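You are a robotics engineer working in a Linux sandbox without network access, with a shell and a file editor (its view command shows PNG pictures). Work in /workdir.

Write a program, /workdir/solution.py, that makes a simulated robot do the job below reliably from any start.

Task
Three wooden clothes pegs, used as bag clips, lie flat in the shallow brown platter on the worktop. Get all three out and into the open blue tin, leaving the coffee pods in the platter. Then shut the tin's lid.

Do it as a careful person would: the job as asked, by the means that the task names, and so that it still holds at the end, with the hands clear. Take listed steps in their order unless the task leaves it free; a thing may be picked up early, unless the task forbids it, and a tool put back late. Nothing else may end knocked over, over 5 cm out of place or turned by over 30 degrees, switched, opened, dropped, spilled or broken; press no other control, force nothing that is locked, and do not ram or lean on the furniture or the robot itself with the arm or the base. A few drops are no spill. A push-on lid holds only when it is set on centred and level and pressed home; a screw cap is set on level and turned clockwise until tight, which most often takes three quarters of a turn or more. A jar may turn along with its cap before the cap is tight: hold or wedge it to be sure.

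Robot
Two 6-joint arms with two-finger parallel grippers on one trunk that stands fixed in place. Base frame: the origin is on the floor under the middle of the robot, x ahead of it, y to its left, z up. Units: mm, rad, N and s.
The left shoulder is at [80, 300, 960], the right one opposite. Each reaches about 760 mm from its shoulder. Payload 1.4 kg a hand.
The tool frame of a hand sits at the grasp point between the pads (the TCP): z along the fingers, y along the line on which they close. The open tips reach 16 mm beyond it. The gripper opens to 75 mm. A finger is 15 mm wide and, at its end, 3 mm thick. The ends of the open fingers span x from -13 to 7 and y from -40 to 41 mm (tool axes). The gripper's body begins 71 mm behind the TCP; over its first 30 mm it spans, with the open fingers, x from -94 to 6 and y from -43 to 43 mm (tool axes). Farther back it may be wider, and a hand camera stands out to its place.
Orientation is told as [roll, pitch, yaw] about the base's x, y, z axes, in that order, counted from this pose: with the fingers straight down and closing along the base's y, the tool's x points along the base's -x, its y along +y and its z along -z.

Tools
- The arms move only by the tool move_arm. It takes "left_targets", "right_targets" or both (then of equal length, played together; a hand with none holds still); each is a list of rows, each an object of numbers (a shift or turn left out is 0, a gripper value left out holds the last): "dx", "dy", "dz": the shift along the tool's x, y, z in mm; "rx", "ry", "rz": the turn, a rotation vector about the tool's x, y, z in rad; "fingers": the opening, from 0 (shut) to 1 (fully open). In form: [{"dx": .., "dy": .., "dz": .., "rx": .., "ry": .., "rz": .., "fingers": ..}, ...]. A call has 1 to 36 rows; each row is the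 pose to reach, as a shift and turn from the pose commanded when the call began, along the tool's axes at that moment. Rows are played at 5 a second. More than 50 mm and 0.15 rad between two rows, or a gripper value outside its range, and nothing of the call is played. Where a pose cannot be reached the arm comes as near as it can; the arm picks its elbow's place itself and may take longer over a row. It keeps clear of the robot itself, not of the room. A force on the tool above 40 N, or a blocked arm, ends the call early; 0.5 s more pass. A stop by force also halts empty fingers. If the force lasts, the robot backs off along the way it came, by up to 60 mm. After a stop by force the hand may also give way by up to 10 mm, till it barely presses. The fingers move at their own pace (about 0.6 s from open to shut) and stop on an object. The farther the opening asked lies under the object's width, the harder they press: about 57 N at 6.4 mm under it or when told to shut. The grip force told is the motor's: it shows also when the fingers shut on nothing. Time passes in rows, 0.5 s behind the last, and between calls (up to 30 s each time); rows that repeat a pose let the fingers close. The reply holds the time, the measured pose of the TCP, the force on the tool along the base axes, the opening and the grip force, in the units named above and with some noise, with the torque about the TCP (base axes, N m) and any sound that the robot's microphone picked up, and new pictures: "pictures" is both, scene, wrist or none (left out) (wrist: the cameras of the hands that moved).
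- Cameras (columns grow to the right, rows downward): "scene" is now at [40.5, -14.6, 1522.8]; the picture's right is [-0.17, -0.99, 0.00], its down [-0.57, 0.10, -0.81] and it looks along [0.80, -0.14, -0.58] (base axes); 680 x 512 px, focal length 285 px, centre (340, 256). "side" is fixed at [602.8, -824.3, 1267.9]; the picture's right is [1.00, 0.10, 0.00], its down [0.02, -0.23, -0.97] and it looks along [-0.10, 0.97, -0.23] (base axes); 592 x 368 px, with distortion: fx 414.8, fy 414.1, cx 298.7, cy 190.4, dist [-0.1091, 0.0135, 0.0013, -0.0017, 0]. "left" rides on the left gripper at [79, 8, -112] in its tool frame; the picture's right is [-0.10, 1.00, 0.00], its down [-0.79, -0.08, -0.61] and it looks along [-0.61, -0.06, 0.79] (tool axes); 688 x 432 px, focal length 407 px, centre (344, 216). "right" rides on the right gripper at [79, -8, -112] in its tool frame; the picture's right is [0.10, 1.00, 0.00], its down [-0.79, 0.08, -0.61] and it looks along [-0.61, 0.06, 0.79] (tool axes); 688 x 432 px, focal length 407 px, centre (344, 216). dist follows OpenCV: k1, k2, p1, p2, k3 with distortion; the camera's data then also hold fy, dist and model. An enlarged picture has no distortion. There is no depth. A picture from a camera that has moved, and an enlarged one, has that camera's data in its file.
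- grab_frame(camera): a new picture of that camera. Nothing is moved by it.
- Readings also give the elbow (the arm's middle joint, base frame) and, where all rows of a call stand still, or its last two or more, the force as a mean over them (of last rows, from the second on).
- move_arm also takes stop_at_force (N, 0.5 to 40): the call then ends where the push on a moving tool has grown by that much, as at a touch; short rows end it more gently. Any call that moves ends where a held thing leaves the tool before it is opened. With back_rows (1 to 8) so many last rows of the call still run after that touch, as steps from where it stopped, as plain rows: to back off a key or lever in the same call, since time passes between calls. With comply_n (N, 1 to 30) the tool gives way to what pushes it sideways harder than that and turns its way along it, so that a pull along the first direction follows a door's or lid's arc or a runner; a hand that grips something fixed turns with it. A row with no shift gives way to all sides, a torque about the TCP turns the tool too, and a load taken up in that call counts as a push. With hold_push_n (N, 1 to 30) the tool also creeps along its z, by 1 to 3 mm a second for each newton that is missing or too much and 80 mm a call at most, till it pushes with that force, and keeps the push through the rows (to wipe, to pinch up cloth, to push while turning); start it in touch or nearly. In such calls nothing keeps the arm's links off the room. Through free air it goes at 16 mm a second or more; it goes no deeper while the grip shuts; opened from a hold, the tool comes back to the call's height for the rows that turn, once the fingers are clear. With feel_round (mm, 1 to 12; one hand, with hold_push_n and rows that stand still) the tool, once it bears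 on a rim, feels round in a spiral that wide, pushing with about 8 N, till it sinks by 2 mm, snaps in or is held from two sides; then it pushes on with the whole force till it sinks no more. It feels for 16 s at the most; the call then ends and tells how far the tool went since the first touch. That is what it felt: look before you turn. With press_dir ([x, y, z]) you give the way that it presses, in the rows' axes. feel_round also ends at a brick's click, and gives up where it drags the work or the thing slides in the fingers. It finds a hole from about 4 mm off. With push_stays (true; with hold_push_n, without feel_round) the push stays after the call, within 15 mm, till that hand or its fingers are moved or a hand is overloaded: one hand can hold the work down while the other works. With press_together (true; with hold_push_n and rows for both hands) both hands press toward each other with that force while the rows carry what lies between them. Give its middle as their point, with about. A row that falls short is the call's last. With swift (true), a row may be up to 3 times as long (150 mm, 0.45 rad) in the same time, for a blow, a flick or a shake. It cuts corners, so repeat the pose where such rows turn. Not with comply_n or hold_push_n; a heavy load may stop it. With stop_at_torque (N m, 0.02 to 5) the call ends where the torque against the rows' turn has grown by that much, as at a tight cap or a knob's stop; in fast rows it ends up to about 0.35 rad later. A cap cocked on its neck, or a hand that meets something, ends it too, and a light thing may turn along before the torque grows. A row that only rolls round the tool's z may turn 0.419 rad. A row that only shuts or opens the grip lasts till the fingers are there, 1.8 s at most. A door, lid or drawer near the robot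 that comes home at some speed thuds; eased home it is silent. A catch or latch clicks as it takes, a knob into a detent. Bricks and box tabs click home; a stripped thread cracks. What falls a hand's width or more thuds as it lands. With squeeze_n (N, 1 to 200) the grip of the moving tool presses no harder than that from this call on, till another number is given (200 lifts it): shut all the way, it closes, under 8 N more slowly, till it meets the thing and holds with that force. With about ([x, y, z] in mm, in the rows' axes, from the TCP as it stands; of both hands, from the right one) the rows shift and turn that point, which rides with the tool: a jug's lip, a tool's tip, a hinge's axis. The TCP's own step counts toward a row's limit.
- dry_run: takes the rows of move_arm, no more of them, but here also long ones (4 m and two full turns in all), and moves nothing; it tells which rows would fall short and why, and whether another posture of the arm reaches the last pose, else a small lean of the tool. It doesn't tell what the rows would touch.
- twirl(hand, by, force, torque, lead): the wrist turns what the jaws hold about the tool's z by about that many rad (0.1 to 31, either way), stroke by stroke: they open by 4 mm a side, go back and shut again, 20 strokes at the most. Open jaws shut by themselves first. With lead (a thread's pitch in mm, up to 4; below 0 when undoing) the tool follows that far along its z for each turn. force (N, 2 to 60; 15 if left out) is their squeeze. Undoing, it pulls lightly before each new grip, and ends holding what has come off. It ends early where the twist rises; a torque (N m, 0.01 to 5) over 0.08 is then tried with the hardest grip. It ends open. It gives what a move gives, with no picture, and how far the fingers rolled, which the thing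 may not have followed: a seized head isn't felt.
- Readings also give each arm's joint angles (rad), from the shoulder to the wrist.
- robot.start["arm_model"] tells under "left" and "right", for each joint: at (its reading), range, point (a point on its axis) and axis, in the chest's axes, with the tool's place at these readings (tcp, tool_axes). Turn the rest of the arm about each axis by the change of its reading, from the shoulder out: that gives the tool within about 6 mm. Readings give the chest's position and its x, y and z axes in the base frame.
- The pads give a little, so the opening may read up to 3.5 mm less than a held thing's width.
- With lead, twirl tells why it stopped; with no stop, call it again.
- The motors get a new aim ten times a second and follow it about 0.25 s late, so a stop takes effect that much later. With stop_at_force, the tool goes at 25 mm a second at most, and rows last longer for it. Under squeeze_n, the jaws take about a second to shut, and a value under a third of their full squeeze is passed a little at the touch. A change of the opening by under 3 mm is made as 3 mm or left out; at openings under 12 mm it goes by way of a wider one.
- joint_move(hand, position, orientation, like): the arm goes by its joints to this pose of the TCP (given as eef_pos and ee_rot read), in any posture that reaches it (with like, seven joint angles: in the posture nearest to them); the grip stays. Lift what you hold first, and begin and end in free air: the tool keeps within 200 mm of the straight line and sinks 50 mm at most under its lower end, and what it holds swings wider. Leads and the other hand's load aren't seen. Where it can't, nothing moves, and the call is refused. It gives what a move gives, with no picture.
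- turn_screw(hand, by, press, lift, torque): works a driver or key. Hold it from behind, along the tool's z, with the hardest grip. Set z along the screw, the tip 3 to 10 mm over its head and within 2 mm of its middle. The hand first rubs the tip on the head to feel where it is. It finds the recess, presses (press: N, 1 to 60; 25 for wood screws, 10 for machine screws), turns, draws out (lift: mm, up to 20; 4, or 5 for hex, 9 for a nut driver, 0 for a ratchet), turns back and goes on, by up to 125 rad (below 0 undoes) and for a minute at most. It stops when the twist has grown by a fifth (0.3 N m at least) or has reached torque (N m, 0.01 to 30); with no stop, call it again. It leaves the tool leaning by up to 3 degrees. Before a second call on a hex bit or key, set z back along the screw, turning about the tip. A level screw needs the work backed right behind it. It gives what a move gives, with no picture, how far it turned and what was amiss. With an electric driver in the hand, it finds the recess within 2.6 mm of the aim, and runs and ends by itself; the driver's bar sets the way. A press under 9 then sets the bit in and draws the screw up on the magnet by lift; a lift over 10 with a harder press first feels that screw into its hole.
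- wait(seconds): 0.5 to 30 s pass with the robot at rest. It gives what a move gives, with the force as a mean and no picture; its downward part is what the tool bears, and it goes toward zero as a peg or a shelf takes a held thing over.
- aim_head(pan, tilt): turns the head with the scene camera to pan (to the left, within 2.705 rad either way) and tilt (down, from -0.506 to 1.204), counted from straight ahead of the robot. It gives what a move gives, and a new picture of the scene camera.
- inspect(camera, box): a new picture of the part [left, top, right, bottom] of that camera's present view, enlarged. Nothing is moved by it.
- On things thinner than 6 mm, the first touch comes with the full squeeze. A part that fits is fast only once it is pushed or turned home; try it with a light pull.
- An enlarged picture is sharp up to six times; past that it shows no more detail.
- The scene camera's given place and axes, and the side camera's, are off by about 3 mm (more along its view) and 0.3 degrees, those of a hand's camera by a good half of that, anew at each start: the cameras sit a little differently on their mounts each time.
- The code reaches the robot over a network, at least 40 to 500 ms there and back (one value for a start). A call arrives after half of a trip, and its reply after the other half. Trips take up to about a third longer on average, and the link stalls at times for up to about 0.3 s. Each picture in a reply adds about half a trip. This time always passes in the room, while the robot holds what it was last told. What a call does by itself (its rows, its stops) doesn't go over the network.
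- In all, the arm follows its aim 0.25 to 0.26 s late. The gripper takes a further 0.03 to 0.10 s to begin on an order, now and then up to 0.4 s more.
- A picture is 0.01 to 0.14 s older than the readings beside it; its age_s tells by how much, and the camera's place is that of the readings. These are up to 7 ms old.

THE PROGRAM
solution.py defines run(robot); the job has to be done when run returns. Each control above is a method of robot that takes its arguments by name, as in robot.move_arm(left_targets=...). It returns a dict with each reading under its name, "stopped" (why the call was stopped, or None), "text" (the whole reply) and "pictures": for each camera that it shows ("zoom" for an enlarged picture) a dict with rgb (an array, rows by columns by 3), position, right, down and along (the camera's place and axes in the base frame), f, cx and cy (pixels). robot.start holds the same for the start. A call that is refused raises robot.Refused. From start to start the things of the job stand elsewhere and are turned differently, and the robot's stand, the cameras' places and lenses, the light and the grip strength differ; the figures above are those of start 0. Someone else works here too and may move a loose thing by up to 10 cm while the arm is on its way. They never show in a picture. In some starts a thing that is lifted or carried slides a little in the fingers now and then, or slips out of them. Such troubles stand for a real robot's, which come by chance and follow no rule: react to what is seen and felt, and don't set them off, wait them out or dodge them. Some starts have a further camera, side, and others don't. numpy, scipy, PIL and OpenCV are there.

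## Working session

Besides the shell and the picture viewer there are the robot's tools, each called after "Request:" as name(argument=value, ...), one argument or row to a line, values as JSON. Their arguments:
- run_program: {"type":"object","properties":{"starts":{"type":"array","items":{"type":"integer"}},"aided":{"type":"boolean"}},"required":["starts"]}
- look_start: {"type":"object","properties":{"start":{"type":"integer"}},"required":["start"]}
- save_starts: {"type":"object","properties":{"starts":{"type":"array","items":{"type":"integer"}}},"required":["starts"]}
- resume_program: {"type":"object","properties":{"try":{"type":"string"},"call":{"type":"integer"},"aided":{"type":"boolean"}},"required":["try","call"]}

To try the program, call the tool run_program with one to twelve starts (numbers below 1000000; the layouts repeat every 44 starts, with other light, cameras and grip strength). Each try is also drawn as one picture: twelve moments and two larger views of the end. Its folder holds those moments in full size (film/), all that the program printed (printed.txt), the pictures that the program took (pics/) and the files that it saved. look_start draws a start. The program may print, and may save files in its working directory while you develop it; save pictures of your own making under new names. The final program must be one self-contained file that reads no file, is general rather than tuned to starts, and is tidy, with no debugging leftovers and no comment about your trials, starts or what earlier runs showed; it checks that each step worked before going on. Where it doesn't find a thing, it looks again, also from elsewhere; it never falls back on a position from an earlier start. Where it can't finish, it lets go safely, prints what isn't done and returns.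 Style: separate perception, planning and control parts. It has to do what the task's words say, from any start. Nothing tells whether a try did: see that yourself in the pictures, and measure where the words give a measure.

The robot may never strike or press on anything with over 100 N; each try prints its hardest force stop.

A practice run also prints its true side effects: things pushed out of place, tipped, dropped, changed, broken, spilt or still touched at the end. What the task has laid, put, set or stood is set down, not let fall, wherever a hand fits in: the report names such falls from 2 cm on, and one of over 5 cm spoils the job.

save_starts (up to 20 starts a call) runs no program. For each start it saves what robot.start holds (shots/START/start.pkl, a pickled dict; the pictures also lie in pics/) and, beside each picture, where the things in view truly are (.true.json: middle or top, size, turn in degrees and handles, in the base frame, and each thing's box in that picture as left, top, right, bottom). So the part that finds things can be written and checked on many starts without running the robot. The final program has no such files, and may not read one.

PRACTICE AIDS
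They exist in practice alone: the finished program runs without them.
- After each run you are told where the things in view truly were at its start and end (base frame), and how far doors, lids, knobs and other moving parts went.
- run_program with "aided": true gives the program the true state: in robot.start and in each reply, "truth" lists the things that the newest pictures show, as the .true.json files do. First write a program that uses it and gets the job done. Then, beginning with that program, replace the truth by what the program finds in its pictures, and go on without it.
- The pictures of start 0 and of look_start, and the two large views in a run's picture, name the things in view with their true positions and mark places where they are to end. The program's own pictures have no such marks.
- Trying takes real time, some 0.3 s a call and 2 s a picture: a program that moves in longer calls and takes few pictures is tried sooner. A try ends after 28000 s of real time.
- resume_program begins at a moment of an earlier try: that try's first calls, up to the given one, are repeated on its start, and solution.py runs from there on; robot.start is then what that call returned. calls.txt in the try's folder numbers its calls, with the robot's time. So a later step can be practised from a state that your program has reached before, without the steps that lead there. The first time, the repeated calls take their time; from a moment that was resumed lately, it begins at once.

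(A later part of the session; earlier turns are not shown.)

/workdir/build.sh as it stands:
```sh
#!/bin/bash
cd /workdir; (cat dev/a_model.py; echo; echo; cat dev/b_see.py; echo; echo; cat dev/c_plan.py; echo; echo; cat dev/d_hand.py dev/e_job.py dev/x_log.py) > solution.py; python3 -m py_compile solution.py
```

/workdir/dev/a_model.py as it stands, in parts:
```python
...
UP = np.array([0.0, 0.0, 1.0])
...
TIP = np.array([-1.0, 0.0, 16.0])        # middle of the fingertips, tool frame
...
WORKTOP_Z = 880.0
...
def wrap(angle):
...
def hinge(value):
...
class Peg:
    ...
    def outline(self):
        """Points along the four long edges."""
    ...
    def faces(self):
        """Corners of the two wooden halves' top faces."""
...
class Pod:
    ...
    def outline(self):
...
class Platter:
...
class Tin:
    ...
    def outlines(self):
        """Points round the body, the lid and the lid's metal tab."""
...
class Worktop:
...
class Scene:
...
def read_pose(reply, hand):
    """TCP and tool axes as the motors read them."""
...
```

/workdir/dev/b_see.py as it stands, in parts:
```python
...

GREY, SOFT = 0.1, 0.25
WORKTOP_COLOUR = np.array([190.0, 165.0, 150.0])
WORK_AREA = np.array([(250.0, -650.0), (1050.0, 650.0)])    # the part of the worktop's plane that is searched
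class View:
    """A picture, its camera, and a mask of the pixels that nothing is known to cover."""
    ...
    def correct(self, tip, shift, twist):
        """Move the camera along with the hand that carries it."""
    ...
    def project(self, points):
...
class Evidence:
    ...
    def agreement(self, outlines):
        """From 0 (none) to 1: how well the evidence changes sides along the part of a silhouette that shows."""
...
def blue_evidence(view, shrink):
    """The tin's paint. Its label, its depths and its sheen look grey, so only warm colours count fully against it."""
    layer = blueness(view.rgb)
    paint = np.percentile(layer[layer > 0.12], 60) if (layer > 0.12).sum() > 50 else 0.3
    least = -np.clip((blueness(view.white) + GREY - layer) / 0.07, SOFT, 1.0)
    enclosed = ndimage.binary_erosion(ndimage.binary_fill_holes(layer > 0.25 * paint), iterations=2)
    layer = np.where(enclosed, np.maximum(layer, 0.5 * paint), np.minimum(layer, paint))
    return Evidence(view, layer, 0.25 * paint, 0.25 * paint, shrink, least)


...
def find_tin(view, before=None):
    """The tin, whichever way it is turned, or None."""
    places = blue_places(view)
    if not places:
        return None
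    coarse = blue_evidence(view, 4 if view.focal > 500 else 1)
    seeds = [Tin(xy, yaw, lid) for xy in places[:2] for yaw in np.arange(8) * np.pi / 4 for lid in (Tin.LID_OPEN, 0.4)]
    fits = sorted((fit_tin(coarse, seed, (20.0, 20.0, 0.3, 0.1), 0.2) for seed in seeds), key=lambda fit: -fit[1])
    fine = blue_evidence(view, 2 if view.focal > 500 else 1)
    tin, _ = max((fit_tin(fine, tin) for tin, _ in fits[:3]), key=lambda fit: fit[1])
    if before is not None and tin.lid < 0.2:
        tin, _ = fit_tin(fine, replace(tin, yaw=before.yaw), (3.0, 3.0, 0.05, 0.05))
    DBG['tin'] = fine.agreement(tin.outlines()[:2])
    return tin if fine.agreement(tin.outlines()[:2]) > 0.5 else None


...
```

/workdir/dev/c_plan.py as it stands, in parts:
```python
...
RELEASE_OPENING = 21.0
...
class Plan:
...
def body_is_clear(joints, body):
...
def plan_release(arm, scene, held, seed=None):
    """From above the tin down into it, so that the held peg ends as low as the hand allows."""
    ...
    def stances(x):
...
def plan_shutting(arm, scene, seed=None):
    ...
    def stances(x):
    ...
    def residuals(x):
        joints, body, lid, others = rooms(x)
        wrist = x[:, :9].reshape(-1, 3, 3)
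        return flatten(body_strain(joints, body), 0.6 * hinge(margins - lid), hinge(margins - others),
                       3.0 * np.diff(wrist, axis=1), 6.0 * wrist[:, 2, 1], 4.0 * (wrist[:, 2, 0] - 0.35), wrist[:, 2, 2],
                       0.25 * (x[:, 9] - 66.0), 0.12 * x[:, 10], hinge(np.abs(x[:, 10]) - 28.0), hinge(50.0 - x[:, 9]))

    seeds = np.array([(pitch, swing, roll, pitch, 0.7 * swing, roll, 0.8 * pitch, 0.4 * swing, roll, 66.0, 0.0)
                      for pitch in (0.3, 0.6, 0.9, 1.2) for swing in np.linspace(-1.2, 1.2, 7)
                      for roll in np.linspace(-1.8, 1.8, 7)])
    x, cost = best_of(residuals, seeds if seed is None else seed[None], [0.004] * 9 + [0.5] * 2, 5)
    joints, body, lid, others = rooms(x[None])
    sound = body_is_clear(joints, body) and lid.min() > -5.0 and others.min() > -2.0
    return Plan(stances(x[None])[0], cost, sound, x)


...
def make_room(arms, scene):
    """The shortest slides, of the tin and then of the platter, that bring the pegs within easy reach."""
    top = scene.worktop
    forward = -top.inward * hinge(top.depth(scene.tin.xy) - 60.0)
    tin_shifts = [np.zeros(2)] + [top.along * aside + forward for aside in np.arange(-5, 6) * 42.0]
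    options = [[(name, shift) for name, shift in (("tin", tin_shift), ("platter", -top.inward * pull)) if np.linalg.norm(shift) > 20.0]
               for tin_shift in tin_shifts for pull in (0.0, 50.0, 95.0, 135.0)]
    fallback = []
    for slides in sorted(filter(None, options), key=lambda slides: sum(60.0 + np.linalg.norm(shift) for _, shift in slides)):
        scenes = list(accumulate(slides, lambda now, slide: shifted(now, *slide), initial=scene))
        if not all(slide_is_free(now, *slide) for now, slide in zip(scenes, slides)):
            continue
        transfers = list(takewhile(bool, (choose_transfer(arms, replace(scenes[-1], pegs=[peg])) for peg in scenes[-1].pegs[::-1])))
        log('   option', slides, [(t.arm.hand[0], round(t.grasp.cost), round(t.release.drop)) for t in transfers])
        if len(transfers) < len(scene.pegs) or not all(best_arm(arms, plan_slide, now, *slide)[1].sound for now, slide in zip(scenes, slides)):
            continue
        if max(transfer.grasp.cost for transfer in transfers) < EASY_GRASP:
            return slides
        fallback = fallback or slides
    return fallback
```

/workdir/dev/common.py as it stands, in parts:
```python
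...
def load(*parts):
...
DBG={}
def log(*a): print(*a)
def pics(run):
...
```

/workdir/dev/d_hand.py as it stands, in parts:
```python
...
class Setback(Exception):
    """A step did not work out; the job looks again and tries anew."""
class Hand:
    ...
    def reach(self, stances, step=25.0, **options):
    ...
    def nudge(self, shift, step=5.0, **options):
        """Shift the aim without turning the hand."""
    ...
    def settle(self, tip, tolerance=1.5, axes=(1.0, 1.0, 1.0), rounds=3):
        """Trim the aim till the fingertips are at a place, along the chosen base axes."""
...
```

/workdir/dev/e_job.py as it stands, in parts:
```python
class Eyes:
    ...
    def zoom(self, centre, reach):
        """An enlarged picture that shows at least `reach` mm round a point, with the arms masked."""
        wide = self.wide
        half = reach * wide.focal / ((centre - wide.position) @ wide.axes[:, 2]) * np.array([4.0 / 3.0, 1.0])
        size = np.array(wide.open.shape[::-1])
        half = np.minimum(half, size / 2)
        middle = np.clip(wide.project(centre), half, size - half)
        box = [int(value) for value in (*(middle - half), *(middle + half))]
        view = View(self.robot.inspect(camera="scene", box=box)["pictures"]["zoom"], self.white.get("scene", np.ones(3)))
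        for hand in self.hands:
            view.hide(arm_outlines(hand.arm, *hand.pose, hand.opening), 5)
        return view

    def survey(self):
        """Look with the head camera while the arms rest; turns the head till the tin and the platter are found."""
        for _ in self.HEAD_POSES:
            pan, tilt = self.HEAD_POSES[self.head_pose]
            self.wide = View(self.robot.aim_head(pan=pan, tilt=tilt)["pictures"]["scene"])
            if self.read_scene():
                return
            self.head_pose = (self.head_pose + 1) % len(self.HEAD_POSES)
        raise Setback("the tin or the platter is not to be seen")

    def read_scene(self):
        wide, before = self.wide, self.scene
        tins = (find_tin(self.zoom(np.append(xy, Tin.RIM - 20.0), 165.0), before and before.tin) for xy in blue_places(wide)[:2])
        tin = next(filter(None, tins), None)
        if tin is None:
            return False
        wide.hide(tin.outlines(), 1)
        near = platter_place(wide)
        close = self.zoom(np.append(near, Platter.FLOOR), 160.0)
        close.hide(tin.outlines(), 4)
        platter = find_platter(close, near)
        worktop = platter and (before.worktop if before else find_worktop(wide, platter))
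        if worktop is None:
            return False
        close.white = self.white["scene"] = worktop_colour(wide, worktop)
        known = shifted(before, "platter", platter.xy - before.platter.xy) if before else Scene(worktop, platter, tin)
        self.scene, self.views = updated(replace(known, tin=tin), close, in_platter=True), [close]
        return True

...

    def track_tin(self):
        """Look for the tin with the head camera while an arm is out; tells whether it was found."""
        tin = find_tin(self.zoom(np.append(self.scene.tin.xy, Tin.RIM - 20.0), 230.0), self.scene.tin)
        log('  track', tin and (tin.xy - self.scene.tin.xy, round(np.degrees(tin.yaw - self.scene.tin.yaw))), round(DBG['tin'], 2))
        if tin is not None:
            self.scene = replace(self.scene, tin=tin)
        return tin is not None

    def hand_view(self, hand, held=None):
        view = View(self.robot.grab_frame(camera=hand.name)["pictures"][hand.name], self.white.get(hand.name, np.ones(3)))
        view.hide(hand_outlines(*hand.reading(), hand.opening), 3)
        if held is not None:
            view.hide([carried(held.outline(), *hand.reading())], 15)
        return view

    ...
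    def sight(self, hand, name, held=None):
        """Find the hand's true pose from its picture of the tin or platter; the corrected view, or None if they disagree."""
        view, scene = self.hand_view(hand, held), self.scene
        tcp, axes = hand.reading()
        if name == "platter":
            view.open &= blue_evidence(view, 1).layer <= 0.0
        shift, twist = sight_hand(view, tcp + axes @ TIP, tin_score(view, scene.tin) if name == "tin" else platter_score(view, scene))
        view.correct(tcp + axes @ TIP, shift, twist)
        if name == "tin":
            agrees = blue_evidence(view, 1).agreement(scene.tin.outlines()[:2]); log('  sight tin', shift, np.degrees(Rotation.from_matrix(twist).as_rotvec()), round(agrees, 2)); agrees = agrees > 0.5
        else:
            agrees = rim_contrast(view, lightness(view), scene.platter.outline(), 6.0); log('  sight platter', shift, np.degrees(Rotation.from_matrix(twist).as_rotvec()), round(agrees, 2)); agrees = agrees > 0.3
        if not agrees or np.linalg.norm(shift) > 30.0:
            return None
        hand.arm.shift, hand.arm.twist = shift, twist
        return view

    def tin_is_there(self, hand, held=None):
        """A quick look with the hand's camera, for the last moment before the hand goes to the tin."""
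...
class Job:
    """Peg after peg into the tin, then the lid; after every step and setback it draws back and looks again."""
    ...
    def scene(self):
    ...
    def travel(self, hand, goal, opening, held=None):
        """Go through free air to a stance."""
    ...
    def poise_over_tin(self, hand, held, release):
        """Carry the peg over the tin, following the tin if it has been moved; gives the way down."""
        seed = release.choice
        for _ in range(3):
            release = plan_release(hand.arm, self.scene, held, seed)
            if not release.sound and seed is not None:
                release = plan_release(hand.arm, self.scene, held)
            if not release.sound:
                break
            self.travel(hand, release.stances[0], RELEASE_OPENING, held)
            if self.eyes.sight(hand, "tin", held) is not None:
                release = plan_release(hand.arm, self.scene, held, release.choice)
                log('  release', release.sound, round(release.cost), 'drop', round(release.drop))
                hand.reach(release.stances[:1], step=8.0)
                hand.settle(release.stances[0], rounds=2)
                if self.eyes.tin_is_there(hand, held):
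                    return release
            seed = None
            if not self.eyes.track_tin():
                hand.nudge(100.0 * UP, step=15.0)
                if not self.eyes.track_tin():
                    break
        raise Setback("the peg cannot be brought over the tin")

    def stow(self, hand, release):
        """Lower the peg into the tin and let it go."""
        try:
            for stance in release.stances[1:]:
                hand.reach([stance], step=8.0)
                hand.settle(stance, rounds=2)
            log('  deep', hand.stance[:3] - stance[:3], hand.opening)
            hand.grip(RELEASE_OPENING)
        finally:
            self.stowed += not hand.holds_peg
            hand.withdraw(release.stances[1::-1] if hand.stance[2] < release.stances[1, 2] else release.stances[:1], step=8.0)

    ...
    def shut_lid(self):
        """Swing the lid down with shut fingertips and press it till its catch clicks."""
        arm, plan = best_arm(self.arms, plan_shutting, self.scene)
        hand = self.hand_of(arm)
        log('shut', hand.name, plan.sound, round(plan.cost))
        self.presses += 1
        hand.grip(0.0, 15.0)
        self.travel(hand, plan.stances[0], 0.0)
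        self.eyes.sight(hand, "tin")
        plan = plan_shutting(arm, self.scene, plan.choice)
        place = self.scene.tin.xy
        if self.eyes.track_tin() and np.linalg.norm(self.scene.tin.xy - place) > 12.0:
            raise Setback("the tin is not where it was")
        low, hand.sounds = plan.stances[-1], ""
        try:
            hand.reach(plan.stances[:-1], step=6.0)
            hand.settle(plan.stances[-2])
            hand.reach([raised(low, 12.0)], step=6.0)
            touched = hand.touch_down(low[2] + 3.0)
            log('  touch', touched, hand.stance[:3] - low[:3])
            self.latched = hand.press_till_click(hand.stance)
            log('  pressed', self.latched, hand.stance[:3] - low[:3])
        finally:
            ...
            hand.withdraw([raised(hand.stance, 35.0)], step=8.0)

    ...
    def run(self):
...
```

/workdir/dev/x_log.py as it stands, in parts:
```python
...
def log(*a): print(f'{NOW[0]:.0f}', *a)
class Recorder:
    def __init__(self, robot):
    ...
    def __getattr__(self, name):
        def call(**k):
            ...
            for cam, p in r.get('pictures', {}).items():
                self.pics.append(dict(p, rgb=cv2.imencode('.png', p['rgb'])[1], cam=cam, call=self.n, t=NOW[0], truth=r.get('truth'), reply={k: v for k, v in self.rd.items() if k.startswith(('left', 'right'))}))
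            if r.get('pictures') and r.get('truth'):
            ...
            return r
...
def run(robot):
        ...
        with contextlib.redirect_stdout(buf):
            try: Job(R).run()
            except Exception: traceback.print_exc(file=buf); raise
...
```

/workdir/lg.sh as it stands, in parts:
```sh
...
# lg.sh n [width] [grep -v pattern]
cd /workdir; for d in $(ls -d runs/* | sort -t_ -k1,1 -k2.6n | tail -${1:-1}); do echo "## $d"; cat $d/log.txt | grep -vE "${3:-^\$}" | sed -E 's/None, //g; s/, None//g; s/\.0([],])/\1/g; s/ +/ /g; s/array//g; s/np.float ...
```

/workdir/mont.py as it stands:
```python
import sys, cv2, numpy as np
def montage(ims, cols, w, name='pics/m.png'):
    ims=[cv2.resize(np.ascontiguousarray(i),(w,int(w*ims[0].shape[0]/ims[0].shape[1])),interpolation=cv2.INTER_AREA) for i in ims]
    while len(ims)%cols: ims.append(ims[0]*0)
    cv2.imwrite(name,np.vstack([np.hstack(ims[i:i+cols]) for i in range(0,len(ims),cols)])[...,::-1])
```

```bash
cd /workdir; python3 - <<'E'
p='/workdir/dev/b_see.py'; s=open(p).read()
s=s.replace("GREY, SOFT = 0.1, 0.25\n","").replace("+ GREY - layer) / 0.07, SOFT, 1.0)","+ 0.1 - layer) / 0.07, 0.25, 1.0)")
s=s.replace("return tin if fine.agreement(tin.outlines()[:2]) > 0.5 else None","return tin if fine.agreement(tin.outlines()[:2]) > 0.42 else None")
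open(p,'w').write(s)
p='/workdir/dev/e_job.py'; s=open(p).read()
s=s.replace('''["zoom"], self.white.get("scene", np.ones(3)))''','''["zoom"], wide.white)''')
s=s.replace('''self.wide = View(self.robot.aim_head(pan=pan, tilt=tilt)["pictures"]["scene"])''','''self.wide = View(self.robot.aim_head(pan=pan, tilt=tilt)["pictures"]["scene"], self.white.get("scene"))''')
s=s.replace('''close.white = self.white["scene"] = worktop''','''wide.white = close.white = self.white["scene"] = worktop''')
s=s.replace("self.white.get(hand.name, np.ones(3))","self.white.get(hand.name)")
a=s.index("    def track_tin"); b=s.index("    def hand_view")
s=s[:a]+'''    def tin_has_moved(self):
        """Look for the tin with the head camera while an arm is out, and note its new place if it has one."""
        before = self.scene.tin
        tin = find_tin(self.zoom(np.append(before.xy, Tin.RIM - 20.0), 230.0), before)
        log('  track', tin and (tin.xy - before.xy, round(np.degrees(wrap(tin.yaw - before.yaw))), round(np.degrees(tin.lid))), round(DBG['tin'], 2))
        if tin is None or np.linalg.norm(tin.xy - before.xy) < 14.0:
            return False
        self.scene = replace(self.scene, tin=tin)
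        return True

'''+s[b:]
s=s.replace("round(agrees, 2)); agrees = agrees > 0.5","round(agrees, 2)); agrees = agrees > 0.42")
a=s.index("        seed = release.choice\n"); b=s.index("    def stow(")
s=s[:a]+'''        for attempt in range(4):
            release = plan_release(hand.arm, self.scene, held, None if attempt else release.choice)
            if release.sound:
                self.travel(hand, release.stances[0], RELEASE_OPENING, held)
            if self.eyes.tin_has_moved() or not release.sound:
                continue
            if self.eyes.sight(hand, "tin", held) is not None:
                release = plan_release(hand.arm, self.scene, held, release.choice)
                log('  release', release.sound, round(release.cost), 'drop', round(release.drop))
                hand.reach(release.stances[:1], step=8.0)
                hand.settle(release.stances[0], rounds=2)
                if self.eyes.tin_is_there(hand, held):
                    return release
            if not self.eyes.tin_has_moved():
                hand.nudge(100.0 * UP, step=15.0)
                self.eyes.tin_has_moved()
        raise Setback("the peg cannot be brought over the tin")

'''+s[b:]
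s=s.replace('''        place = self.scene.tin.xy
        if self.eyes.track_tin() and np.linalg.norm(self.scene.tin.xy - place) > 12.0:
''','''        if self.eyes.tin_has_moved():
''')
open(p,'w').write(s)
p='/workdir/dev/c_plan.py'; s=open(p).read()
s=s.replace("hinge(np.abs(x[:, 10]) - 28.0), hinge(50.0 - x[:, 9]))","hinge(np.abs(x[:, 10]) - 28.0), hinge(50.0 - x[:, 9]))")
s=s.replace('''    sound = body_is_clear(joints, body) and lid.min() > -5.0 and others.min() > -2.0
    return Plan(stances(x[None])[0], cost, sound, x)''','''    sound = body_is_clear(joints, body) and lid.min() > -5.0 and others.min() > -2.0
    softness = (0.05 * hinge(np.linalg.norm(tin.xy - arm.base[:2]) - 450.0)) ** 2     # a stretched arm presses weakly
    return Plan(stances(x[None])[0], cost + softness, sound, x)''')
s=s.replace("        log('   option', slides,","        if len(transfers) == len(scene.pegs): log('   option', slides,")
open(p,'w').write(s)
p='/workdir/dev/x_log.py'; s=open(p).read()
s=s.replace("cam=cam, call=self.n,","cam=cam, scene=dump(), call=self.n,")
s=s.replace("class Recorder:","""JOB = []
def dump():
    sc = JOB[0].scene
    return sc and dict(top=(sc.worktop.inward, sc.worktop.edge), platter=sc.platter.xy, tin=(sc.tin.xy, sc.tin.yaw, sc.tin.lid), pegs=[(p.centre, p.axes) for p in sc.pegs], pods=[p.xy for p in sc.pods], white=dict(JOB[0].eyes.white), err={a.hand: (a.shift, a.twist) for a in JOB[0].arms})
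class Recorder:""").replace("try: Job(R).run()","try: JOB[:] = [Job(R)]; JOB[0].run()")
open(p,'w').write(s)
E
cat >> dev/common.py <<'E'
def undump(d):
    M = sys.modules['__main__']
    return M.Scene(M.Worktop(*d['top']), M.Platter(d['platter']), M.Tin(*d['tin']), [M.Peg(*p) for p in d['pegs']], [M.Pod(p) for p in d['pods']])
E
./build.sh
```

```text
(no output)
```

Request:
run_program(
  starts=[83,66,45,56,71,75],
)

```text
start 83: the program ran to its end; ended at 286 s after 158 calls; force stops 0; side effects: none; picture: runs/014_start83/film.png
truly, at the start (base frame, mm): clothes peg middle [705.0, 195.0, 891.0], turned 0.0 degrees; soda tin middle [529.0, 152.0, 937.0], turned 66.0 degrees; clothes peg middle [702.0, 155.0, 891.0], turned 0.0 degrees; clothes peg middle [734.0, 102.0, 891.0], turned 8.0 degrees; soda tin lid middle [474.0, 177.0, 1040.0], turned to 105.0 degrees (shut 0.0, open 105.0); cutlery drawer middle [700.0, 162.0, 728.0], slid to 0.0 (shut 0.0, open 368.0); platter middle [760.0, 170.0, 899.0], turned 0.0 degrees; coffee pod middle [771.0, 200.0, 897.0], turned 0.0 degrees; sink left door middle [525.0, -178.0, 494.0], turned to 0.0 degrees (shut 0.0, open 105.0); coffee pod middle [800.0, 150.0, 897.0], turned 0.0 degrees; coffee pod middle [817.0, 200.0, 897.0], turned 0.0 degrees
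truly, at the end (base frame, mm): clothes peg middle [543.0, 143.0, 889.0], turned 56.0 degrees; soda tin middle [530.0, 148.0, 937.0], turned 60.0 degrees; clothes peg middle [509.0, 153.0, 889.0], turned 52.0 degrees; clothes peg middle [528.0, 142.0, 890.0], turned 55.0 degrees; soda tin lid middle [531.0, 147.0, 1000.0], turned to -0.0 degrees (shut 0.0, open 105.0)
truly, parts that move: soda tin lid turns from 0 (shut) to 105 (open) degrees: 105 at the start, -0 to 105 on the way, -0 at the end; cutlery drawer slides from 0 (shut) to 368 (open) mm: 0 at the start, 0 to 0 on the way, 0 at the end; sink left door turns from 0 (shut) to 105 (open) degrees: 0 at the start, 0 to 0 on the way, 0 at the end; pod machine lid turns from 0 (shut) to 100 (open) degrees: -0 at the start, -0 to -0 on the way, -0 at the end; coffee maker switch turns from -10 (shut) to 10 (open) degrees: -10 at the start, -10 to -10 on the way, -10 at the end; kettle lid turns from 0 (shut) to 82 (open) degrees: -0 at the start, -0 to -0 on the way, -0 at the end

start 66: the program ran to its end; ended at 555 s after 245 calls; force stops 0; side effects: pod tipped; pod was pushed out of place; picture: runs/014_start66/film.png
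truly, at the start (base frame, mm): clothes peg middle [755.0, 45.0, 891.0], turned 0.0 degrees; soda tin middle [575.0, 40.0, 937.0], turned 108.0 degrees; clothes peg middle [752.0, 5.0, 891.0], turned 0.0 degrees; clothes peg middle [784.0, -48.0, 891.0], turned 8.0 degrees; soda tin lid middle [517.0, 21.0, 1040.0], turned to 105.0 degrees (shut 0.0, open 105.0); coffee maker switch middle [796.0, 410.0, 898.0], turned to -10.0 degrees (shut -10.0, open 10.0); sink left door middle [575.0, -328.0, 494.0], turned to 0.0 degrees (shut 0.0, open 105.0); baking cupboard door middle [575.0, 362.0, 494.0], turned to 0.0 degrees (shut 0.0, open 105.0)
truly, at the end (base frame, mm): clothes peg middle [576.0, 52.0, 889.0], turned -71.0 degrees; soda tin middle [575.0, 49.0, 937.0], turned 104.0 degrees; clothes peg middle [582.0, 58.0, 899.0], turned -73.0 degrees; clothes peg middle [590.0, 57.0, 889.0], turned -74.0 degrees; soda tin lid middle [576.0, 49.0, 1000.0], turned to -0.0 degrees (shut 0.0, open 105.0)
truly, parts that move: soda tin lid turns from 0 (shut) to 105 (open) degrees: 105 at the start, -0 to 105 on the way, -0 at the end; coffee maker switch turns from -10 (shut) to 10 (open) degrees: -10 at the start, -10 to -10 on the way, -10 at the end; sink left door turns from 0 (shut) to 105 (open) degrees: 0 at the start, 0 to 0 on the way, 0 at the end; baking cupboard door turns from 0 (shut) to 105 (open) degrees: 0 at the start, 0 to 0 on the way, 0 at the end; cutlery drawer slides from 0 (shut) to 368 (open) mm: 0 at the start, 0 to 0 on the way, 0 at the end; pod machine lid turns from 0 (shut) to 100 (open) degrees: -0 at the start, -0 to -0 on the way, -0 at the end

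start 45: the program ran to its end; ended at 20 s after 10 calls; force stops 0; side effects: none; picture: runs/014_start45/film.png
truly, at the start (base frame, mm): clothes peg middle [605.0, -5.0, 891.0], turned 0.0 degrees; soda tin middle [437.0, 30.0, 937.0], turned -142.0 degrees; clothes peg middle [602.0, -45.0, 891.0], turned 0.0 degrees; clothes peg middle [634.0, -98.0, 891.0], turned 8.0 degrees; soda tin lid middle [475.0, -18.0, 1040.0], turned to 105.0 degrees (shut 0.0, open 105.0); coffee maker switch middle [646.0, 360.0, 898.0], turned to -10.0 degrees (shut -10.0, open 10.0); baking cupboard door middle [425.0, 312.0, 494.0], turned to 0.0 degrees (shut 0.0, open 105.0); sink left door middle [425.0, -378.0, 494.0], turned to 0.0 degrees (shut 0.0, open 105.0); cutlery drawer middle [600.0, -38.0, 728.0], slid to 0.0 (shut 0.0, open 368.0); coffee jug middle [701.0, 412.0, 1010.0], turned 150.0 degrees; platter middle [660.0, -30.0, 899.0], turned 0.0 degrees
truly, at the end (base frame, mm): clothes peg middle [605.0, -5.0, 891.0], turned 0.0 degrees; soda tin middle [437.0, 30.0, 937.0], turned -142.0 degrees; clothes peg middle [602.0, -45.0, 891.0], turned 0.0 degrees; clothes peg middle [634.0, -98.0, 891.0], turned 8.0 degrees; soda tin lid middle [475.0, -18.0, 1040.0], turned to 105.0 degrees (shut 0.0, open 105.0); coffee maker switch middle [646.0, 360.0, 898.0], turned to -10.0 degrees (shut -10.0, open 10.0)
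truly, parts that move: soda tin lid turns from 0 (shut) to 105 (open) degrees: 105 at the start, 105 to 105 on the way, 105 at the end; coffee maker switch turns from -10 (shut) to 10 (open) degrees: -10 at the start, -10 to -10 on the way, -10 at the end; baking cupboard door turns from 0 (shut) to 105 (open) degrees: 0 at the start, 0 to 0 on the way, 0 at the end; sink left door turns from 0 (shut) to 105 (open) degrees: 0 at the start, 0 to 0 on the way, 0 at the end; cutlery drawer slides from 0 (shut) to 368 (open) mm: 0 at the start, 0 to 0 on the way, 0 at the end

start 56: the program ran to its end; ended at 231 s after 118 calls; force stops 0; side effects: none; picture: runs/014_start56/film.png
truly, at the start (base frame, mm): clothes peg middle [605.0, -5.0, 891.0], turned 0.0 degrees; soda tin middle [459.0, 224.0, 937.0], turned -4.0 degrees; clothes peg middle [602.0, -45.0, 891.0], turned 0.0 degrees; clothes peg middle [634.0, -98.0, 891.0], turned 8.0 degrees; soda tin lid middle [463.0, 285.0, 1040.0], turned to 105.0 degrees (shut 0.0, open 105.0); sink left door middle [425.0, -378.0, 494.0], turned to 0.0 degrees (shut 0.0, open 105.0); baking cupboard door middle [425.0, 312.0, 494.0], turned to 0.0 degrees (shut 0.0, open 105.0); cutlery drawer middle [600.0, -38.0, 728.0], slid to 0.0 (shut 0.0, open 368.0); platter middle [660.0, -30.0, 899.0], turned 0.0 degrees; coffee pod middle [671.0, 0.0, 897.0], turned 0.0 degrees
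truly, at the end (base frame, mm): clothes peg middle [471.0, 261.0, 890.0], turned -14.0 degrees; soda tin middle [467.0, 235.0, 937.0], turned -11.0 degrees; clothes peg middle [470.0, 246.0, 890.0], turned -14.0 degrees; clothes peg middle [466.0, 215.0, 889.0], turned -3.0 degrees; soda tin lid middle [467.0, 234.0, 1000.0], turned to -0.0 degrees (shut 0.0, open 105.0); coffee maker switch middle [646.0, 360.0, 898.0], turned to -10.0 degrees (shut -10.0, open 10.0)
truly, parts that move: soda tin lid turns from 0 (shut) to 105 (open) degrees: 105 at the start, -0 to 105 on the way, -0 at the end; sink left door turns from 0 (shut) to 105 (open) degrees: 0 at the start, 0 to 0 on the way, 0 at the end; baking cupboard door turns from 0 (shut) to 105 (open) degrees: 0 at the start, 0 to 0 on the way, 0 at the end; cutlery drawer slides from 0 (shut) to 368 (open) mm: 0 at the start, 0 to 0 on the way, 0 at the end; coffee maker switch turns from -10 (shut) to 10 (open) degrees: -10 at the start, -10 to -10 on the way, -10 at the end; pod machine lid turns from 0 (shut) to 100 (open) degrees: -0 at the start, -0 to -0 on the way, -0 at the end; kettle lid turns from 0 (shut) to 82 (open) degrees: -0 at the start, -0 to -0 on the way, -0 at the end; pod coffee machine cup key slides from 0 (shut) to 3 (open) mm: -0 at the start, -0 to -0 on the way, -0 at the end

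start 71: the program ran to its end; ended at 382 s after 189 calls; force stops 0; side effects: soda tin was pushed out of place; picture: runs/014_start71/film.png
truly, at the start (base frame, mm): clothes peg middle [707.0, -290.0, 891.0], turned -45.0 degrees; soda tin middle [587.0, -156.0, 937.0], turned -126.0 degrees; clothes peg middle [677.0, -316.0, 891.0], turned -45.0 degrees; clothes peg middle [662.0, -376.0, 891.0], turned -37.0 degrees; soda tin lid middle [636.0, -191.0, 1040.0], turned to 105.0 degrees (shut 0.0, open 105.0); cutlery drawer middle [681.0, -310.0, 728.0], slid to 0.0 (shut 0.0, open 368.0); sink left door middle [316.0, -426.0, 494.0], turned to 0.0 degrees (shut 0.0, open 105.0); platter middle [728.0, -346.0, 899.0], turned -45.0 degrees; wooden board middle [633.0, -583.0, 887.0], turned -48.0 degrees; coffee pod middle [742.0, -389.0, 897.0], turned -45.0 degrees
truly, at the end (base frame, mm): clothes peg middle [630.0, -126.0, 890.0], turned 37.0 degrees; soda tin middle [643.0, -137.0, 937.0], turned -136.0 degrees; clothes peg middle [659.0, -165.0, 890.0], turned 45.0 degrees; clothes peg middle [650.0, -143.0, 889.0], turned 33.0 degrees; soda tin lid middle [642.0, -136.0, 1000.0], turned to -0.0 degrees (shut 0.0, open 105.0)
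truly, parts that move: soda tin lid turns from 0 (shut) to 105 (open) degrees: 105 at the start, -0 to 105 on the way, -0 at the end; cutlery drawer slides from 0 (shut) to 368 (open) mm: 0 at the start, 0 to 0 on the way, 0 at the end; sink left door turns from 0 (shut) to 105 (open) degrees: 0 at the start, 0 to 0 on the way, 0 at the end; kettle lid turns from 0 (shut) to 82 (open) degrees: -0 at the start, -0 to -0 on the way, -0 at the end; pod machine lid turns from 0 (shut) to 100 (open) degrees: -0 at the start, -0 to -0 on the way, -0 at the end; coffee maker switch turns from -10 (shut) to 10 (open) degrees: -10 at the start, -10 to -10 on the way, -10 at the end

start 75: the program ran to its end; ended at 260 s after 118 calls; force stops 0; side effects: none; picture: runs/014_start75/film.png
truly, at the start (base frame, mm): clothes peg middle [605.0, 95.0, 891.0], turned 0.0 degrees; soda tin middle [416.0, 133.0, 937.0], turned -93.0 degrees; clothes peg middle [602.0, 55.0, 891.0], turned 0.0 degrees; clothes peg middle [634.0, 2.0, 891.0], turned 8.0 degrees; soda tin lid middle [477.0, 129.0, 1040.0], turned to 105.0 degrees (shut 0.0, open 105.0); coffee maker switch middle [646.0, 460.0, 898.0], turned to -10.0 degrees (shut -10.0, open 10.0); cutlery drawer middle [600.0, 62.0, 728.0], slid to 0.0 (shut 0.0, open 368.0); sink left door middle [425.0, -278.0, 494.0], turned to 0.0 degrees (shut 0.0, open 105.0); coffee pod middle [671.0, 100.0, 897.0], turned 0.0 degrees; platter middle [660.0, 70.0, 899.0], turned 0.0 degrees; baking cupboard door middle [425.0, 412.0, 494.0], turned to 0.0 degrees (shut 0.0, open 105.0)
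truly, at the end (base frame, mm): clothes peg middle [397.0, 142.0, 889.0], turned 78.0 degrees; soda tin middle [415.0, 133.0, 937.0], turned -95.0 degrees; clothes peg middle [427.0, 128.0, 899.0], turned 74.0 degrees; clothes peg middle [425.0, 124.0, 889.0], turned 71.0 degrees; soda tin lid middle [414.0, 133.0, 1000.0], turned to -0.0 degrees (shut 0.0, open 105.0); coffee maker switch middle [646.0, 460.0, 898.0], turned to -10.0 degrees (shut -10.0, open 10.0)
truly, parts that move: soda tin lid turns from 0 (shut) to 105 (open) degrees: 105 at the start, -0 to 105 on the way, -0 at the end; coffee maker switch turns from -10 (shut) to 10 (open) degrees: -10 at the start, -10 to -10 on the way, -10 at the end; cutlery drawer slides from 0 (shut) to 368 (open) mm: 0 at the start, 0 to 0 on the way, 0 at the end; sink left door turns from 0 (shut) to 105 (open) degrees: 0 at the start, 0 to 0 on the way, 0 at the end; baking cupboard door turns from 0 (shut) to 105 (open) degrees: 0 at the start, 0 to 0 on the way, 0 at the end; pod machine lid turns from 0 (shut) to 100 (open) degrees: -0 at the start, -0 to -0 on the way, -0 at the end; pod coffee machine cup key slides from 0 (shut) to 3 (open) mm: -0 at the start, -0 to -0 on the way, -0 at the end; kettle lid turns from 0 (shut) to 82 (open) degrees: -0 at the start, -0 to -0 on the way, -0 at the end
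```

```bash
cd /workdir; f() { echo "## $1"; cat runs/$1/log.txt | grep -vE "$2" | sed -E 's/\.0([],])/\1/g; s/ +/ /g; s/array//g' | cut -c1-170; }; f 014_start45 '^$'; f 014_start66 'there|refit|confirm'; f 014_start71 'found True|there|confirm'
```

```text
## 014_start45
6 found True [0.79]
6 lookout right [633.2 -19.9 891.9] True 24 [ 430.2 -95. 1100.2 0.5 -0.2 -0.9]
13 sight platter [-2.5 3.4 6.4] [ 2.3 -2.5 2.4] 0.55
13 found True [1, 0.96]
20 scene [438.1 32. ] -53 105 [660.6 -28.1] [[607, -7], [604, -48], [638, -95]] 3 stowed 0
20 option [('tin', ([-159.8, -0.6])), ('platter', ([-95. , -0.3]))] [('r', 12, 29), ('r', 0, 27), ('r', 2, 34)]
20 option [('tin', ([-159.6, -42.6])), ('platter', ([-95. , -0.3]))] [('r', 12, 29), ('r', 3, 33), ('l', 6, 31)]
20 option [('tin', ([-159.9, 41.4])), ('platter', ([-95. , -0.3]))] [('r', 12, 29), ('r', 0, 32), ('r', 0, 32)]
20 option [('tin', ([-159.5, -84.6])), ('platter', ([-95. , -0.3]))] [('l', 56, 27), ('l', 6, 32), ('r', 7, 28)]
20 option [('tin', ([-160. , 83.4])), ('platter', ([-95. , -0.3]))] [('r', 12, 28), ('r', 0, 32), ('r', 0, 32)]
20 option [('tin', ([-159.8, -0.6])), ('platter', ([-135. , -0.5]))] [('r', 4, 28), ('r', 2, 35), ('l', 22, 33)]
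20 option [('tin', ([-159.3, -126.6])), ('platter', ([-95. , -0.3]))] [('l', 32, 27), ('r', 4, 32), ('r', 0, 26)]
20 option [('tin', ([-160.2, 125.4])), ('platter', ([-95. , -0.3]))] [('r', 12, 33), ('l', 1, 28), ('r', 0, 36)]
20 option [('tin', ([-159.6, -42.6])), ('platter', ([-135. , -0.5]))] [('r', 4, 26), ('r', 16, 38), ('l', 15, 34)]
20 option [('tin', ([-159.9, 41.4])), ('platter', ([-135. , -0.5]))] [('r', 4, 29), ('r', 0, 30), ('r', 2, 35)]
20 option [('tin', ([-159.5, -84.6])), ('platter', ([-135. , -0.5]))] [('r', 5, 30), ('l', 20, 33), ('r', 13, 33)]
20 option [('tin', ([-160. , 83.4])), ('platter', ([-135. , -0.5]))] [('r', 0, 32), ('r', 0, 32), ('r', 0, 32)]
20 option [('tin', ([-159.2, -168.6])), ('platter', ([-95. , -0.3]))] [('r', 13, 27), ('r', 0, 26), ('r', 0, 26)]
20 option [('tin', ([-160.3, 167.4])), ('platter', ([-95. , -0.3]))] [('l', 11, 29), ('l', 0, 26), ('l', 0, 26)]
20 option [('tin', ([-159.3, -126.6])), ('platter', ([-135. , -0.5]))] [('r', 15, 34), ('l', 6, 32), ('r', 2, 26)]
20 option [('tin', ([-160.2, 125.4])), ('platter', ([-135. , -0.5]))] [('l', 8, 29), ('l', 0, 32), ('l', 9, 31)]
20 option [('tin', ([-159. , -210.6])), ('platter', ([-95. , -0.3]))] [('r', 12, 29), ('r', 0, 26), ('r', 0, 26)]
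20 option [('tin', ([-160.5, 209.4])), ('platter', ([-95. , -0.3]))] [('l', 11, 29), ('l', 0, 26), ('l', 0, 26)]
20 option [('tin', ([-159.2, -168.6])), ('platter', ([-135. , -0.5]))] [('l', 13, 28), ('r', 2, 26), ('r', 0, 26)]
20 option [('tin', ([-160.3, 167.4])), ('platter', ([-135. , -0.5]))] [('l', 2, 31), ('l', 0, 26), ('l', 0, 26)]
20 option [('tin', ([-159. , -210.6])), ('platter', ([-135. , -0.5]))] [('r', 6, 31), ('r', 0, 26), ('r', 0, 26)]
20 option [('tin', ([-160.5, 209.4])), ('platter', ([-135. , -0.5]))] [('l', 5, 27), ('l', 0, 26), ('l', 0, 26)]
Not done: 3 peg(s) still lie outside the tin; the lid is not shut
## 014_start66
8 found True [0.73]
8 lookout right [719.6 15.1 894. ] True 30 [ 558.6 -80.7 1112.8 0.7 -0.2 -1.6]
19 sight platter [-2.9 -4.9 -0. ] [ 1.7 0.1 -0.5] 0.53
19 found True [1.1, 1.03]
29 scene [573.9 35.5] -163 105 [805.3 17. ] [[748, 1], [753, 41], [780, -52]] 3 stowed 0
29 option [('tin', ([ -0.6, 168. ])), ('platter', ([-95. , -0.3]))] [('l', 88, 32), ('l', 8, 40), ('l', 16, 70)]
29 option [('tin', ([ -0.6, 168. ])), ('platter', ([-135. , -0.5]))] [('l', 13, 30), ('l', 2, 39), ('l', 7, 40)]
29 slide tin [ -0.6 168. ] left True 19 [ 4. -1. 0. -0.1]
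44 sight tin [-1.8 1.8 -8.9] [-0.1 2.8 -0.4] 0.61
55 pinch 7.6 [ 1.8 -0.9 -0.4]
68 slid [-0.7 0.6 -1.9]
78 found True [0.71, 0.71, 0.7]
78 scene [566.5 198. ] -165 105 [806. 17.3] [[781, -51], [750, 41], [747, 1]] 3 stowed 0
78 option [('platter', ([-95. , -0.3]))] [('l', 4, 36), ('l', 2, 37), ('l', 73, 30)]
78 option [('platter', ([-95. , -0.3]))] [('l', 4, 36), ('l', 2, 37), ('l', 73, 30)]
78 option [('platter', ([-135. , -0.5]))] [('l', 0, 37), ('l', 0, 62), ('l', 10, 36)]
78 slide platter [-135. -0.5] left True 0 [12. 1. -0.1 0. ]
101 sight platter [ 2.2 -0.5 -18.9] [ 1.4 3.2 -1. ] 0.5
117 pinch 6.8 [1. 0.3 0.2]
127 slid [-1.1 0.3 -2.7]
137 found True [0.94, 0.92, 0.83]
137 scene [566.9 197.6] -165 105 [672.8 20.6] [[655, -47], [616, 5], [617, 44]] 2 stowed 0
137 peg left [654.8 -46.6 891. ] -19 11 97 30
149 sight platter [ 5.3 1.6 15.3] [ 0.3 -2.1 -0.2] 0.23
149 Setback: the peg is not where it was
161 found True [0.94, 0.92, 0.83]
161 scene [566.2 197.6] -165 105 [672.7 20.7] [[647, -48], [616, 5], [617, 44]] 2 stowed 0
161 peg left [647.5 -47.8 891. ] 0 8 117 36
173 sight platter [ 4.5 2.5 -17.8] [ 1.7 2.8 -0.3] 0.41
185 touch True [ 2.9 -1.3 0.2]
188 grip 11.5
196 track (([1.5, 0.5]), 0, 105) 0.81
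196 sight tin [-5.4 -5.3 -8.1] [0.3 1.6 2. ] 0.84
196 release True 155 drop 37
214 deep [ 3. -0.3 9. ] 11.5
226 found True [0.93, 0.82]
226 scene [567.6 199.2] -165 105 [672.8 20.8] [[615, 4], [617, 44]] 2 stowed 1
226 peg left [617. 44. 891.] 19 1 242 71
238 sight platter [ -1.5 -1.1 -14.9] [ 0.6 3.4 -1.1] 0.69
252 touch True [ 0.1 1.3 -1.6]
254 grip 11.2
261 track (([0.8, 0.5]), 0, 105) 0.77
261 sight tin [-8.1 1.6 -3.8] [-2.1 3.4 1.4] 0.58
261 release True 247 drop 38
266 track (([0.8, 0.5]), 0, 105) 0.77
269 ! 104 left hand out of reach, approached as far as the arm can: row 2 (row 2: the arm can't take that pose from this posture; short by 9.0 mm and 0.0 rad)
269 track (([0.9, 0.8]), 1, 105) 0.77
274 track (([0.8, 0.5]), 0, 105) 0.81
274 sight tin [ 4.7 11.7 -11.9] [-6.9 0.4 8.9] 0.68
274 release False 599 drop 51
281 track (([1. , 0.9]), 1, 105) 0.84
284 ! 114 left hand out of reach, approached as far as the arm can: row 2 (row 2: joint 4 at its end (1 is at the shoulder); short by 17.0 mm and 0.0 rad)
284 track (([1. , 0.1]), 0, 105) 0.79
289 track (([1.1, 0.8]), 0, 105) 0.85
289 sight tin [ 0.3 -9.6 -8.9] [1.4 3.1 2.5] 0.86
289 release True 228 drop 38
296 track (([0.5, 0.2]), 0, 105) 0.78
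300 ! 124 left hand out of reach, approached as far as the arm can: row 2 (row 2: the arm can't take that pose from this posture; short by 16.0 mm and 0.0 rad)
300 track (([0.8, 0.8]), 0, 105) 0.78
304 track (([0.9, 0.6]), 0, 105) 0.78
304 sight tin [-4.6 -1.5 -6.6] [-0.3 3.3 1.2] 0.87
304 release True 242 drop 38
324 deep [-1.3 -1. -2.9] 11.2
340 found True [0.96]
340 scene [566.5 199.2] -164 105 [669.1 21.7] [[612, 6]] 3 stowed 2
340 peg left [611.7 5.5 891. ] -1 3 200 37
351 sight platter [ 1.8 3.1 -17.2] [ 0.7 2.9 -1. ] 0.7
365 touch True [ 0. -0.7 -3.5]
368 grip 11.5
375 track (([2.9, 0.6]), -1, 105) 0.8
375 sight tin [-5.2 -3.3 -8. ] [-0.8 3.4 1.4] 0.82
375 release True 196 drop 36
391 deep [ 0.3 -0.4 -0.4] 11.2
404 scene [566. 198.9] -165 105 [669.1 21.7] [] 3 stowed 3
404 slide platter [133.2 -3.4] left True 0 [12. -1. -0.1 0. ]
413 sight platter [ -0.8 -2.1 -14.8] [ 0.8 2.7 -0.5] 0.36
428 pinch 5.0 [ 1.6 -2.2 1.2]
439 slid [-0.5 -0.2 -4.9]
451 scene [566.4 199.7] -164 105 [789.8 30.3] [] 3 stowed 3
451 slide tin [ 7.3 -162.4] left True 18 [ 4. -1. -0. -0.1]
460 sight tin [-2. 2.1 5.3] [-1.5 1.3 2.1] 0.74
472 pinch 7.6 [-0.2 0.2 -0.5]
487 slid [ 1.4 -1.1 9. ]
498 scene [573.3 44.7] -169 105 [789.6 30.3] [] 2 stowed 3
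498 shut left True 41
510 sight tin [ -4.3 9.8 -15. ] [ 1.1 2.7 -3.2] 0.8
510 track None 0.74
528 touch True [ 0.2 -0. 2.5]
541 pressed True [0.9 0.8 2.8]
543 ! 239 left hand out of reach, approached as far as the arm can: row 5 (row 5: the arm can't take that pose from this posture; short by 7.0 mm and 0.0 rad)
544 ! 240 left hand out of reach, approached as far as the arm can: row 1 (row 1: the arm can't take that pose from this posture; short by 5.0 mm and 0.0 rad)
552 scene [574.5 45.2] -167 0 [789.7 30.3] [] 2 stowed 3
The pegs are in the tin and its lid is shut.
## 014_start71
8 scene [ 583.4 -160.1] -36 100 [ 726.2 -350.7] [[659, -380], [703, -294], [675, -322]] 3 stowed 0
8 peg right [ 658.9 -380. 891. ] 0 0 192 38
19 sight platter [-1.8 -8.4 -6.3] [ 3.7 0.7 -3.1] 0.45
19 refit [0.1 0.1 0. ] 0 True 0 [ 0.3 -0.6 0.7 -0. 32.3 0.7]
34 touch True [ 1.6 -0.8 2.8]
36 grip 11.2
44 track (([10.6, -2.8]), -93, 44) 0.8
44 sight tin [-11.2 -10.7 -4.3] [-3.1 2.8 -4.7] 0.83
44 release True 178 drop 36
63 deep [-0.1 0.2 0.2] 11.2
78 scene [ 586. -166.2] -30 100 [ 725.6 -350.2] [[703, -293], [674, -320]] 3 stowed 1
78 peg right [ 673.7 -320.3 891. ] -12 106 139 36
87 sight platter [-0.8 -8.7 -8.7] [ 4.1 1.4 -2.4] 0.55
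87 refit [-1.6 1.3 0. ] 0 True 83 [-5.7 -0.4 0.8 0.1 49.6 0.8]
103 touch True [ 6.1 -0.8 1.3]
106 grip 11.3
113 track (([10.6, -1.3]), -90, 105) 0.84
113 sight tin [-12.8 -11.3 -8.1] [ 1.6 1.2 -3.2] 0.91
113 release True 232 drop 45
131 deep [ 2.7 -0.1 11.5] 11.2
143 scene [ 585.9 -166.5] -30 100 [ 722.8 -348.8] [[699, -293]] 3 stowed 2
143 peg right [ 698.9 -292.9 891. ] 21 266 280 41
151 sight platter [-2.4 -9.4 -9. ] [ 3.9 1.4 -2.7] 0.4
151 refit [0. 0. 0.] 0 True 247 [21.3 -0.3 0.8 0.2 25.9 0.8]
164 touch True [ 1. -1.1 0.8]
167 grip 11.1
175 track (([10.7, -1. ]), -90, 97) 0.78
175 sight tin [ -9.9 -10.5 -7.1] [ 2. 1.6 -1.5] 0.88
175 release True 238 drop 40
190 deep [-1.3 0.3 0.5] 11.1
204 scene [ 590.2 -166.5] -35 100 [ 723.5 -349.6] [] 5 stowed 3
204 shut right True 50
215 sight tin [-12.9 -22.2 15. ] [-0.9 2.5 -8.9] 0.51
215 track (([ 1.6, -0.5]), -1, 98) 0.85
242 touch False [22.1 10.3 26.8]
246 STOP 115 stopped in row 3 (right hand): the arm was blocked (hand on something outside); the commanded pose is now the measured one
246 pressed False [29.4 16.5 39.9]
255 scene [ 593.6 -167.6] -32 0 [ 723.1 -349.4] [] 4 stowed 3
255 shut right True 26
264 sight tin [-22.6 -6.9 -8.1] [-4. 9. 5.9] 0.55
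264 track (([49.6, 21.8]), -15, 13) 0.88
264 Setback: the tin is not where it was
272 scene [ 640.7 -144.3] -47 0 [ 723.5 -349.7] [] 4 stowed 3
272 shut right True 59
283 sight tin [ -9.3 -8.8 -10.5] [ 1.6 1.8 -1.5] 0.76
283 track (([ 3., -1.]), -3, 17) 0.73
296 touch True [-0.7 0.5 2.7]
317 STOP 154 stopped in row 3 (right hand): the arm was blocked (hand on something outside); the commanded pose is now the measured one
317 pressed False [11.8 3.4 6.1]
326 scene [ 640.6 -143.3] -46 0 [ 723.5 -349.7] [] 3 stowed 3
326 shut right True 61
336 sight tin [ -3.3 -16.1 -11.1] [-0.2 5.1 0.3] 0.9
336 track (([ 7.9, -2.6]), -91, 90) 0.77
349 touch True [-2.4 -1.3 5.6]
372 pressed True [-1.4 -1.3 2.5]
380 scene [ 642.4 -142.7] -44 0 [ 723.2 -349.5] [] 4 stowed 3
The pegs are in the tin and its lid is shut.
```

```bash
cd /workdir; python3 pv.py 014_start66; python3 pv.py 014_start71 | tail -c 330; cat > ov.py <<'E'
import sys; sys.path.insert(0,'dev')
from common import *
from mont import montage
load('a_model','b_see','c_plan')
# ov.py run:i[:r] ...  overlay of the believed scene (using the hand error as of the next picture)
ims=[]; C={}
for a in sys.argv[2:]:
    r,i,*o=a.split(':'); i=int(i); P=C.setdefault(r,None) or pics(r); C[r]=P; p=P[i]; im=p['rgb'].copy()
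    d=p['scene'] or next(q['scene'] for q in P if q['scene'])
    if not o:
        sc=undump(d); v=View(p,np.ones(3))
        if p['cam'] in('left','right'):
            tcp,ax=read_pose(p['reply'],p['cam']); v.correct(tcp+ax@TIP,*P[min(i+1,len(P)-1)]['scene']['err'][p['cam']])
        for pts in sc.tin.outlines()+[sc.platter.outline()]+[q.outline() for q in sc.pods]+[x for q in sc.pegs for x in q.faces()]:
            cv2.polylines(im,[cv2.convexHull(np.round(np.clip(v.project(pts),-5e3,5e3)).astype(np.int32))],True,(0,255,0))
        e=np.append(sc.worktop.inward*sc.worktop.edge,WORKTOP_Z)+np.outer(np.linspace(-400,400,9),np.append(sc.worktop.along,0))
        if p['cam']=='scene': cv2.polylines(im,[np.round(v.project(e)).astype(np.int32)],False,(255,0,255))
    im=cv2.resize(im,(680,int(680*im.shape[0]/im.shape[1]))); c=np.zeros((480,680,3),np.uint8); c[:im.shape[0]]=im[:480]
    cv2.putText(c,f"{r[-7:]} {i} {p['cam']} {p['t']:.0f}s",(5,22),0,0.7,(255,255,0),2); ims.append(c)
n=int(sys.argv[1]); montage(ims,n,min(680,1560//n))
E
```

```text
runs/014_start66 0:s8 1:z8 2:z8 3:l8 4:r8 5:r19 6:l44 7:s78 8:z78 9:z78 10:l101 11:s137 12:z137 13:z137 14:l149 15:s161 16:z161 17:z161 18:l173 19:z196 20:l196 21:l202 22:s226 23:z226 24:z226 25:l238 26:z261 27:l261 28:l266 29:z266 30:z269 31:z274 32:l274 33:l281 34:z281 35:z284 36:z289 37:l289 38:l296 39:z296 40:z300 41:z304 42:l304 43:l311 44:s340 45:z340 46:z340 47:l351 48:z375 49:l375 50:l380 51:s404 52:z404 53:z404 54:l413 55:s451 56:z451 57:z451 58:l460 59:s498 60:z498 61:z498 62:l510 63:z510 64:s552 65:z552 66:z552
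2:z8 3:l8 4:r8 5:r19 6:z44 7:r44 8:r50 9:s78 10:z78 11:z78 12:r87 13:z113 14:r113 15:r119 16:s143 17:z143 18:z143 19:r151 20:z175 21:r175 22:r179 23:s204 24:z204 25:z204 26:r215 27:z215 28:s255 29:z255 30:z255 31:r264 32:z264 33:s272 34:z272 35:z272 36:r283 37:z283 38:s326 39:z326 40:z326 41:r336 42:z336 43:s380 44:z380 45:z380
```

```bash
cd /workdir; python3 ov.py 3 014_start45:0 014_start66:9 014_start66:13 014_start66:27 014_start66:28 014_start66:66 014_start71:25 014_start71:26 014_start71:32
```

```text
(no output)
```

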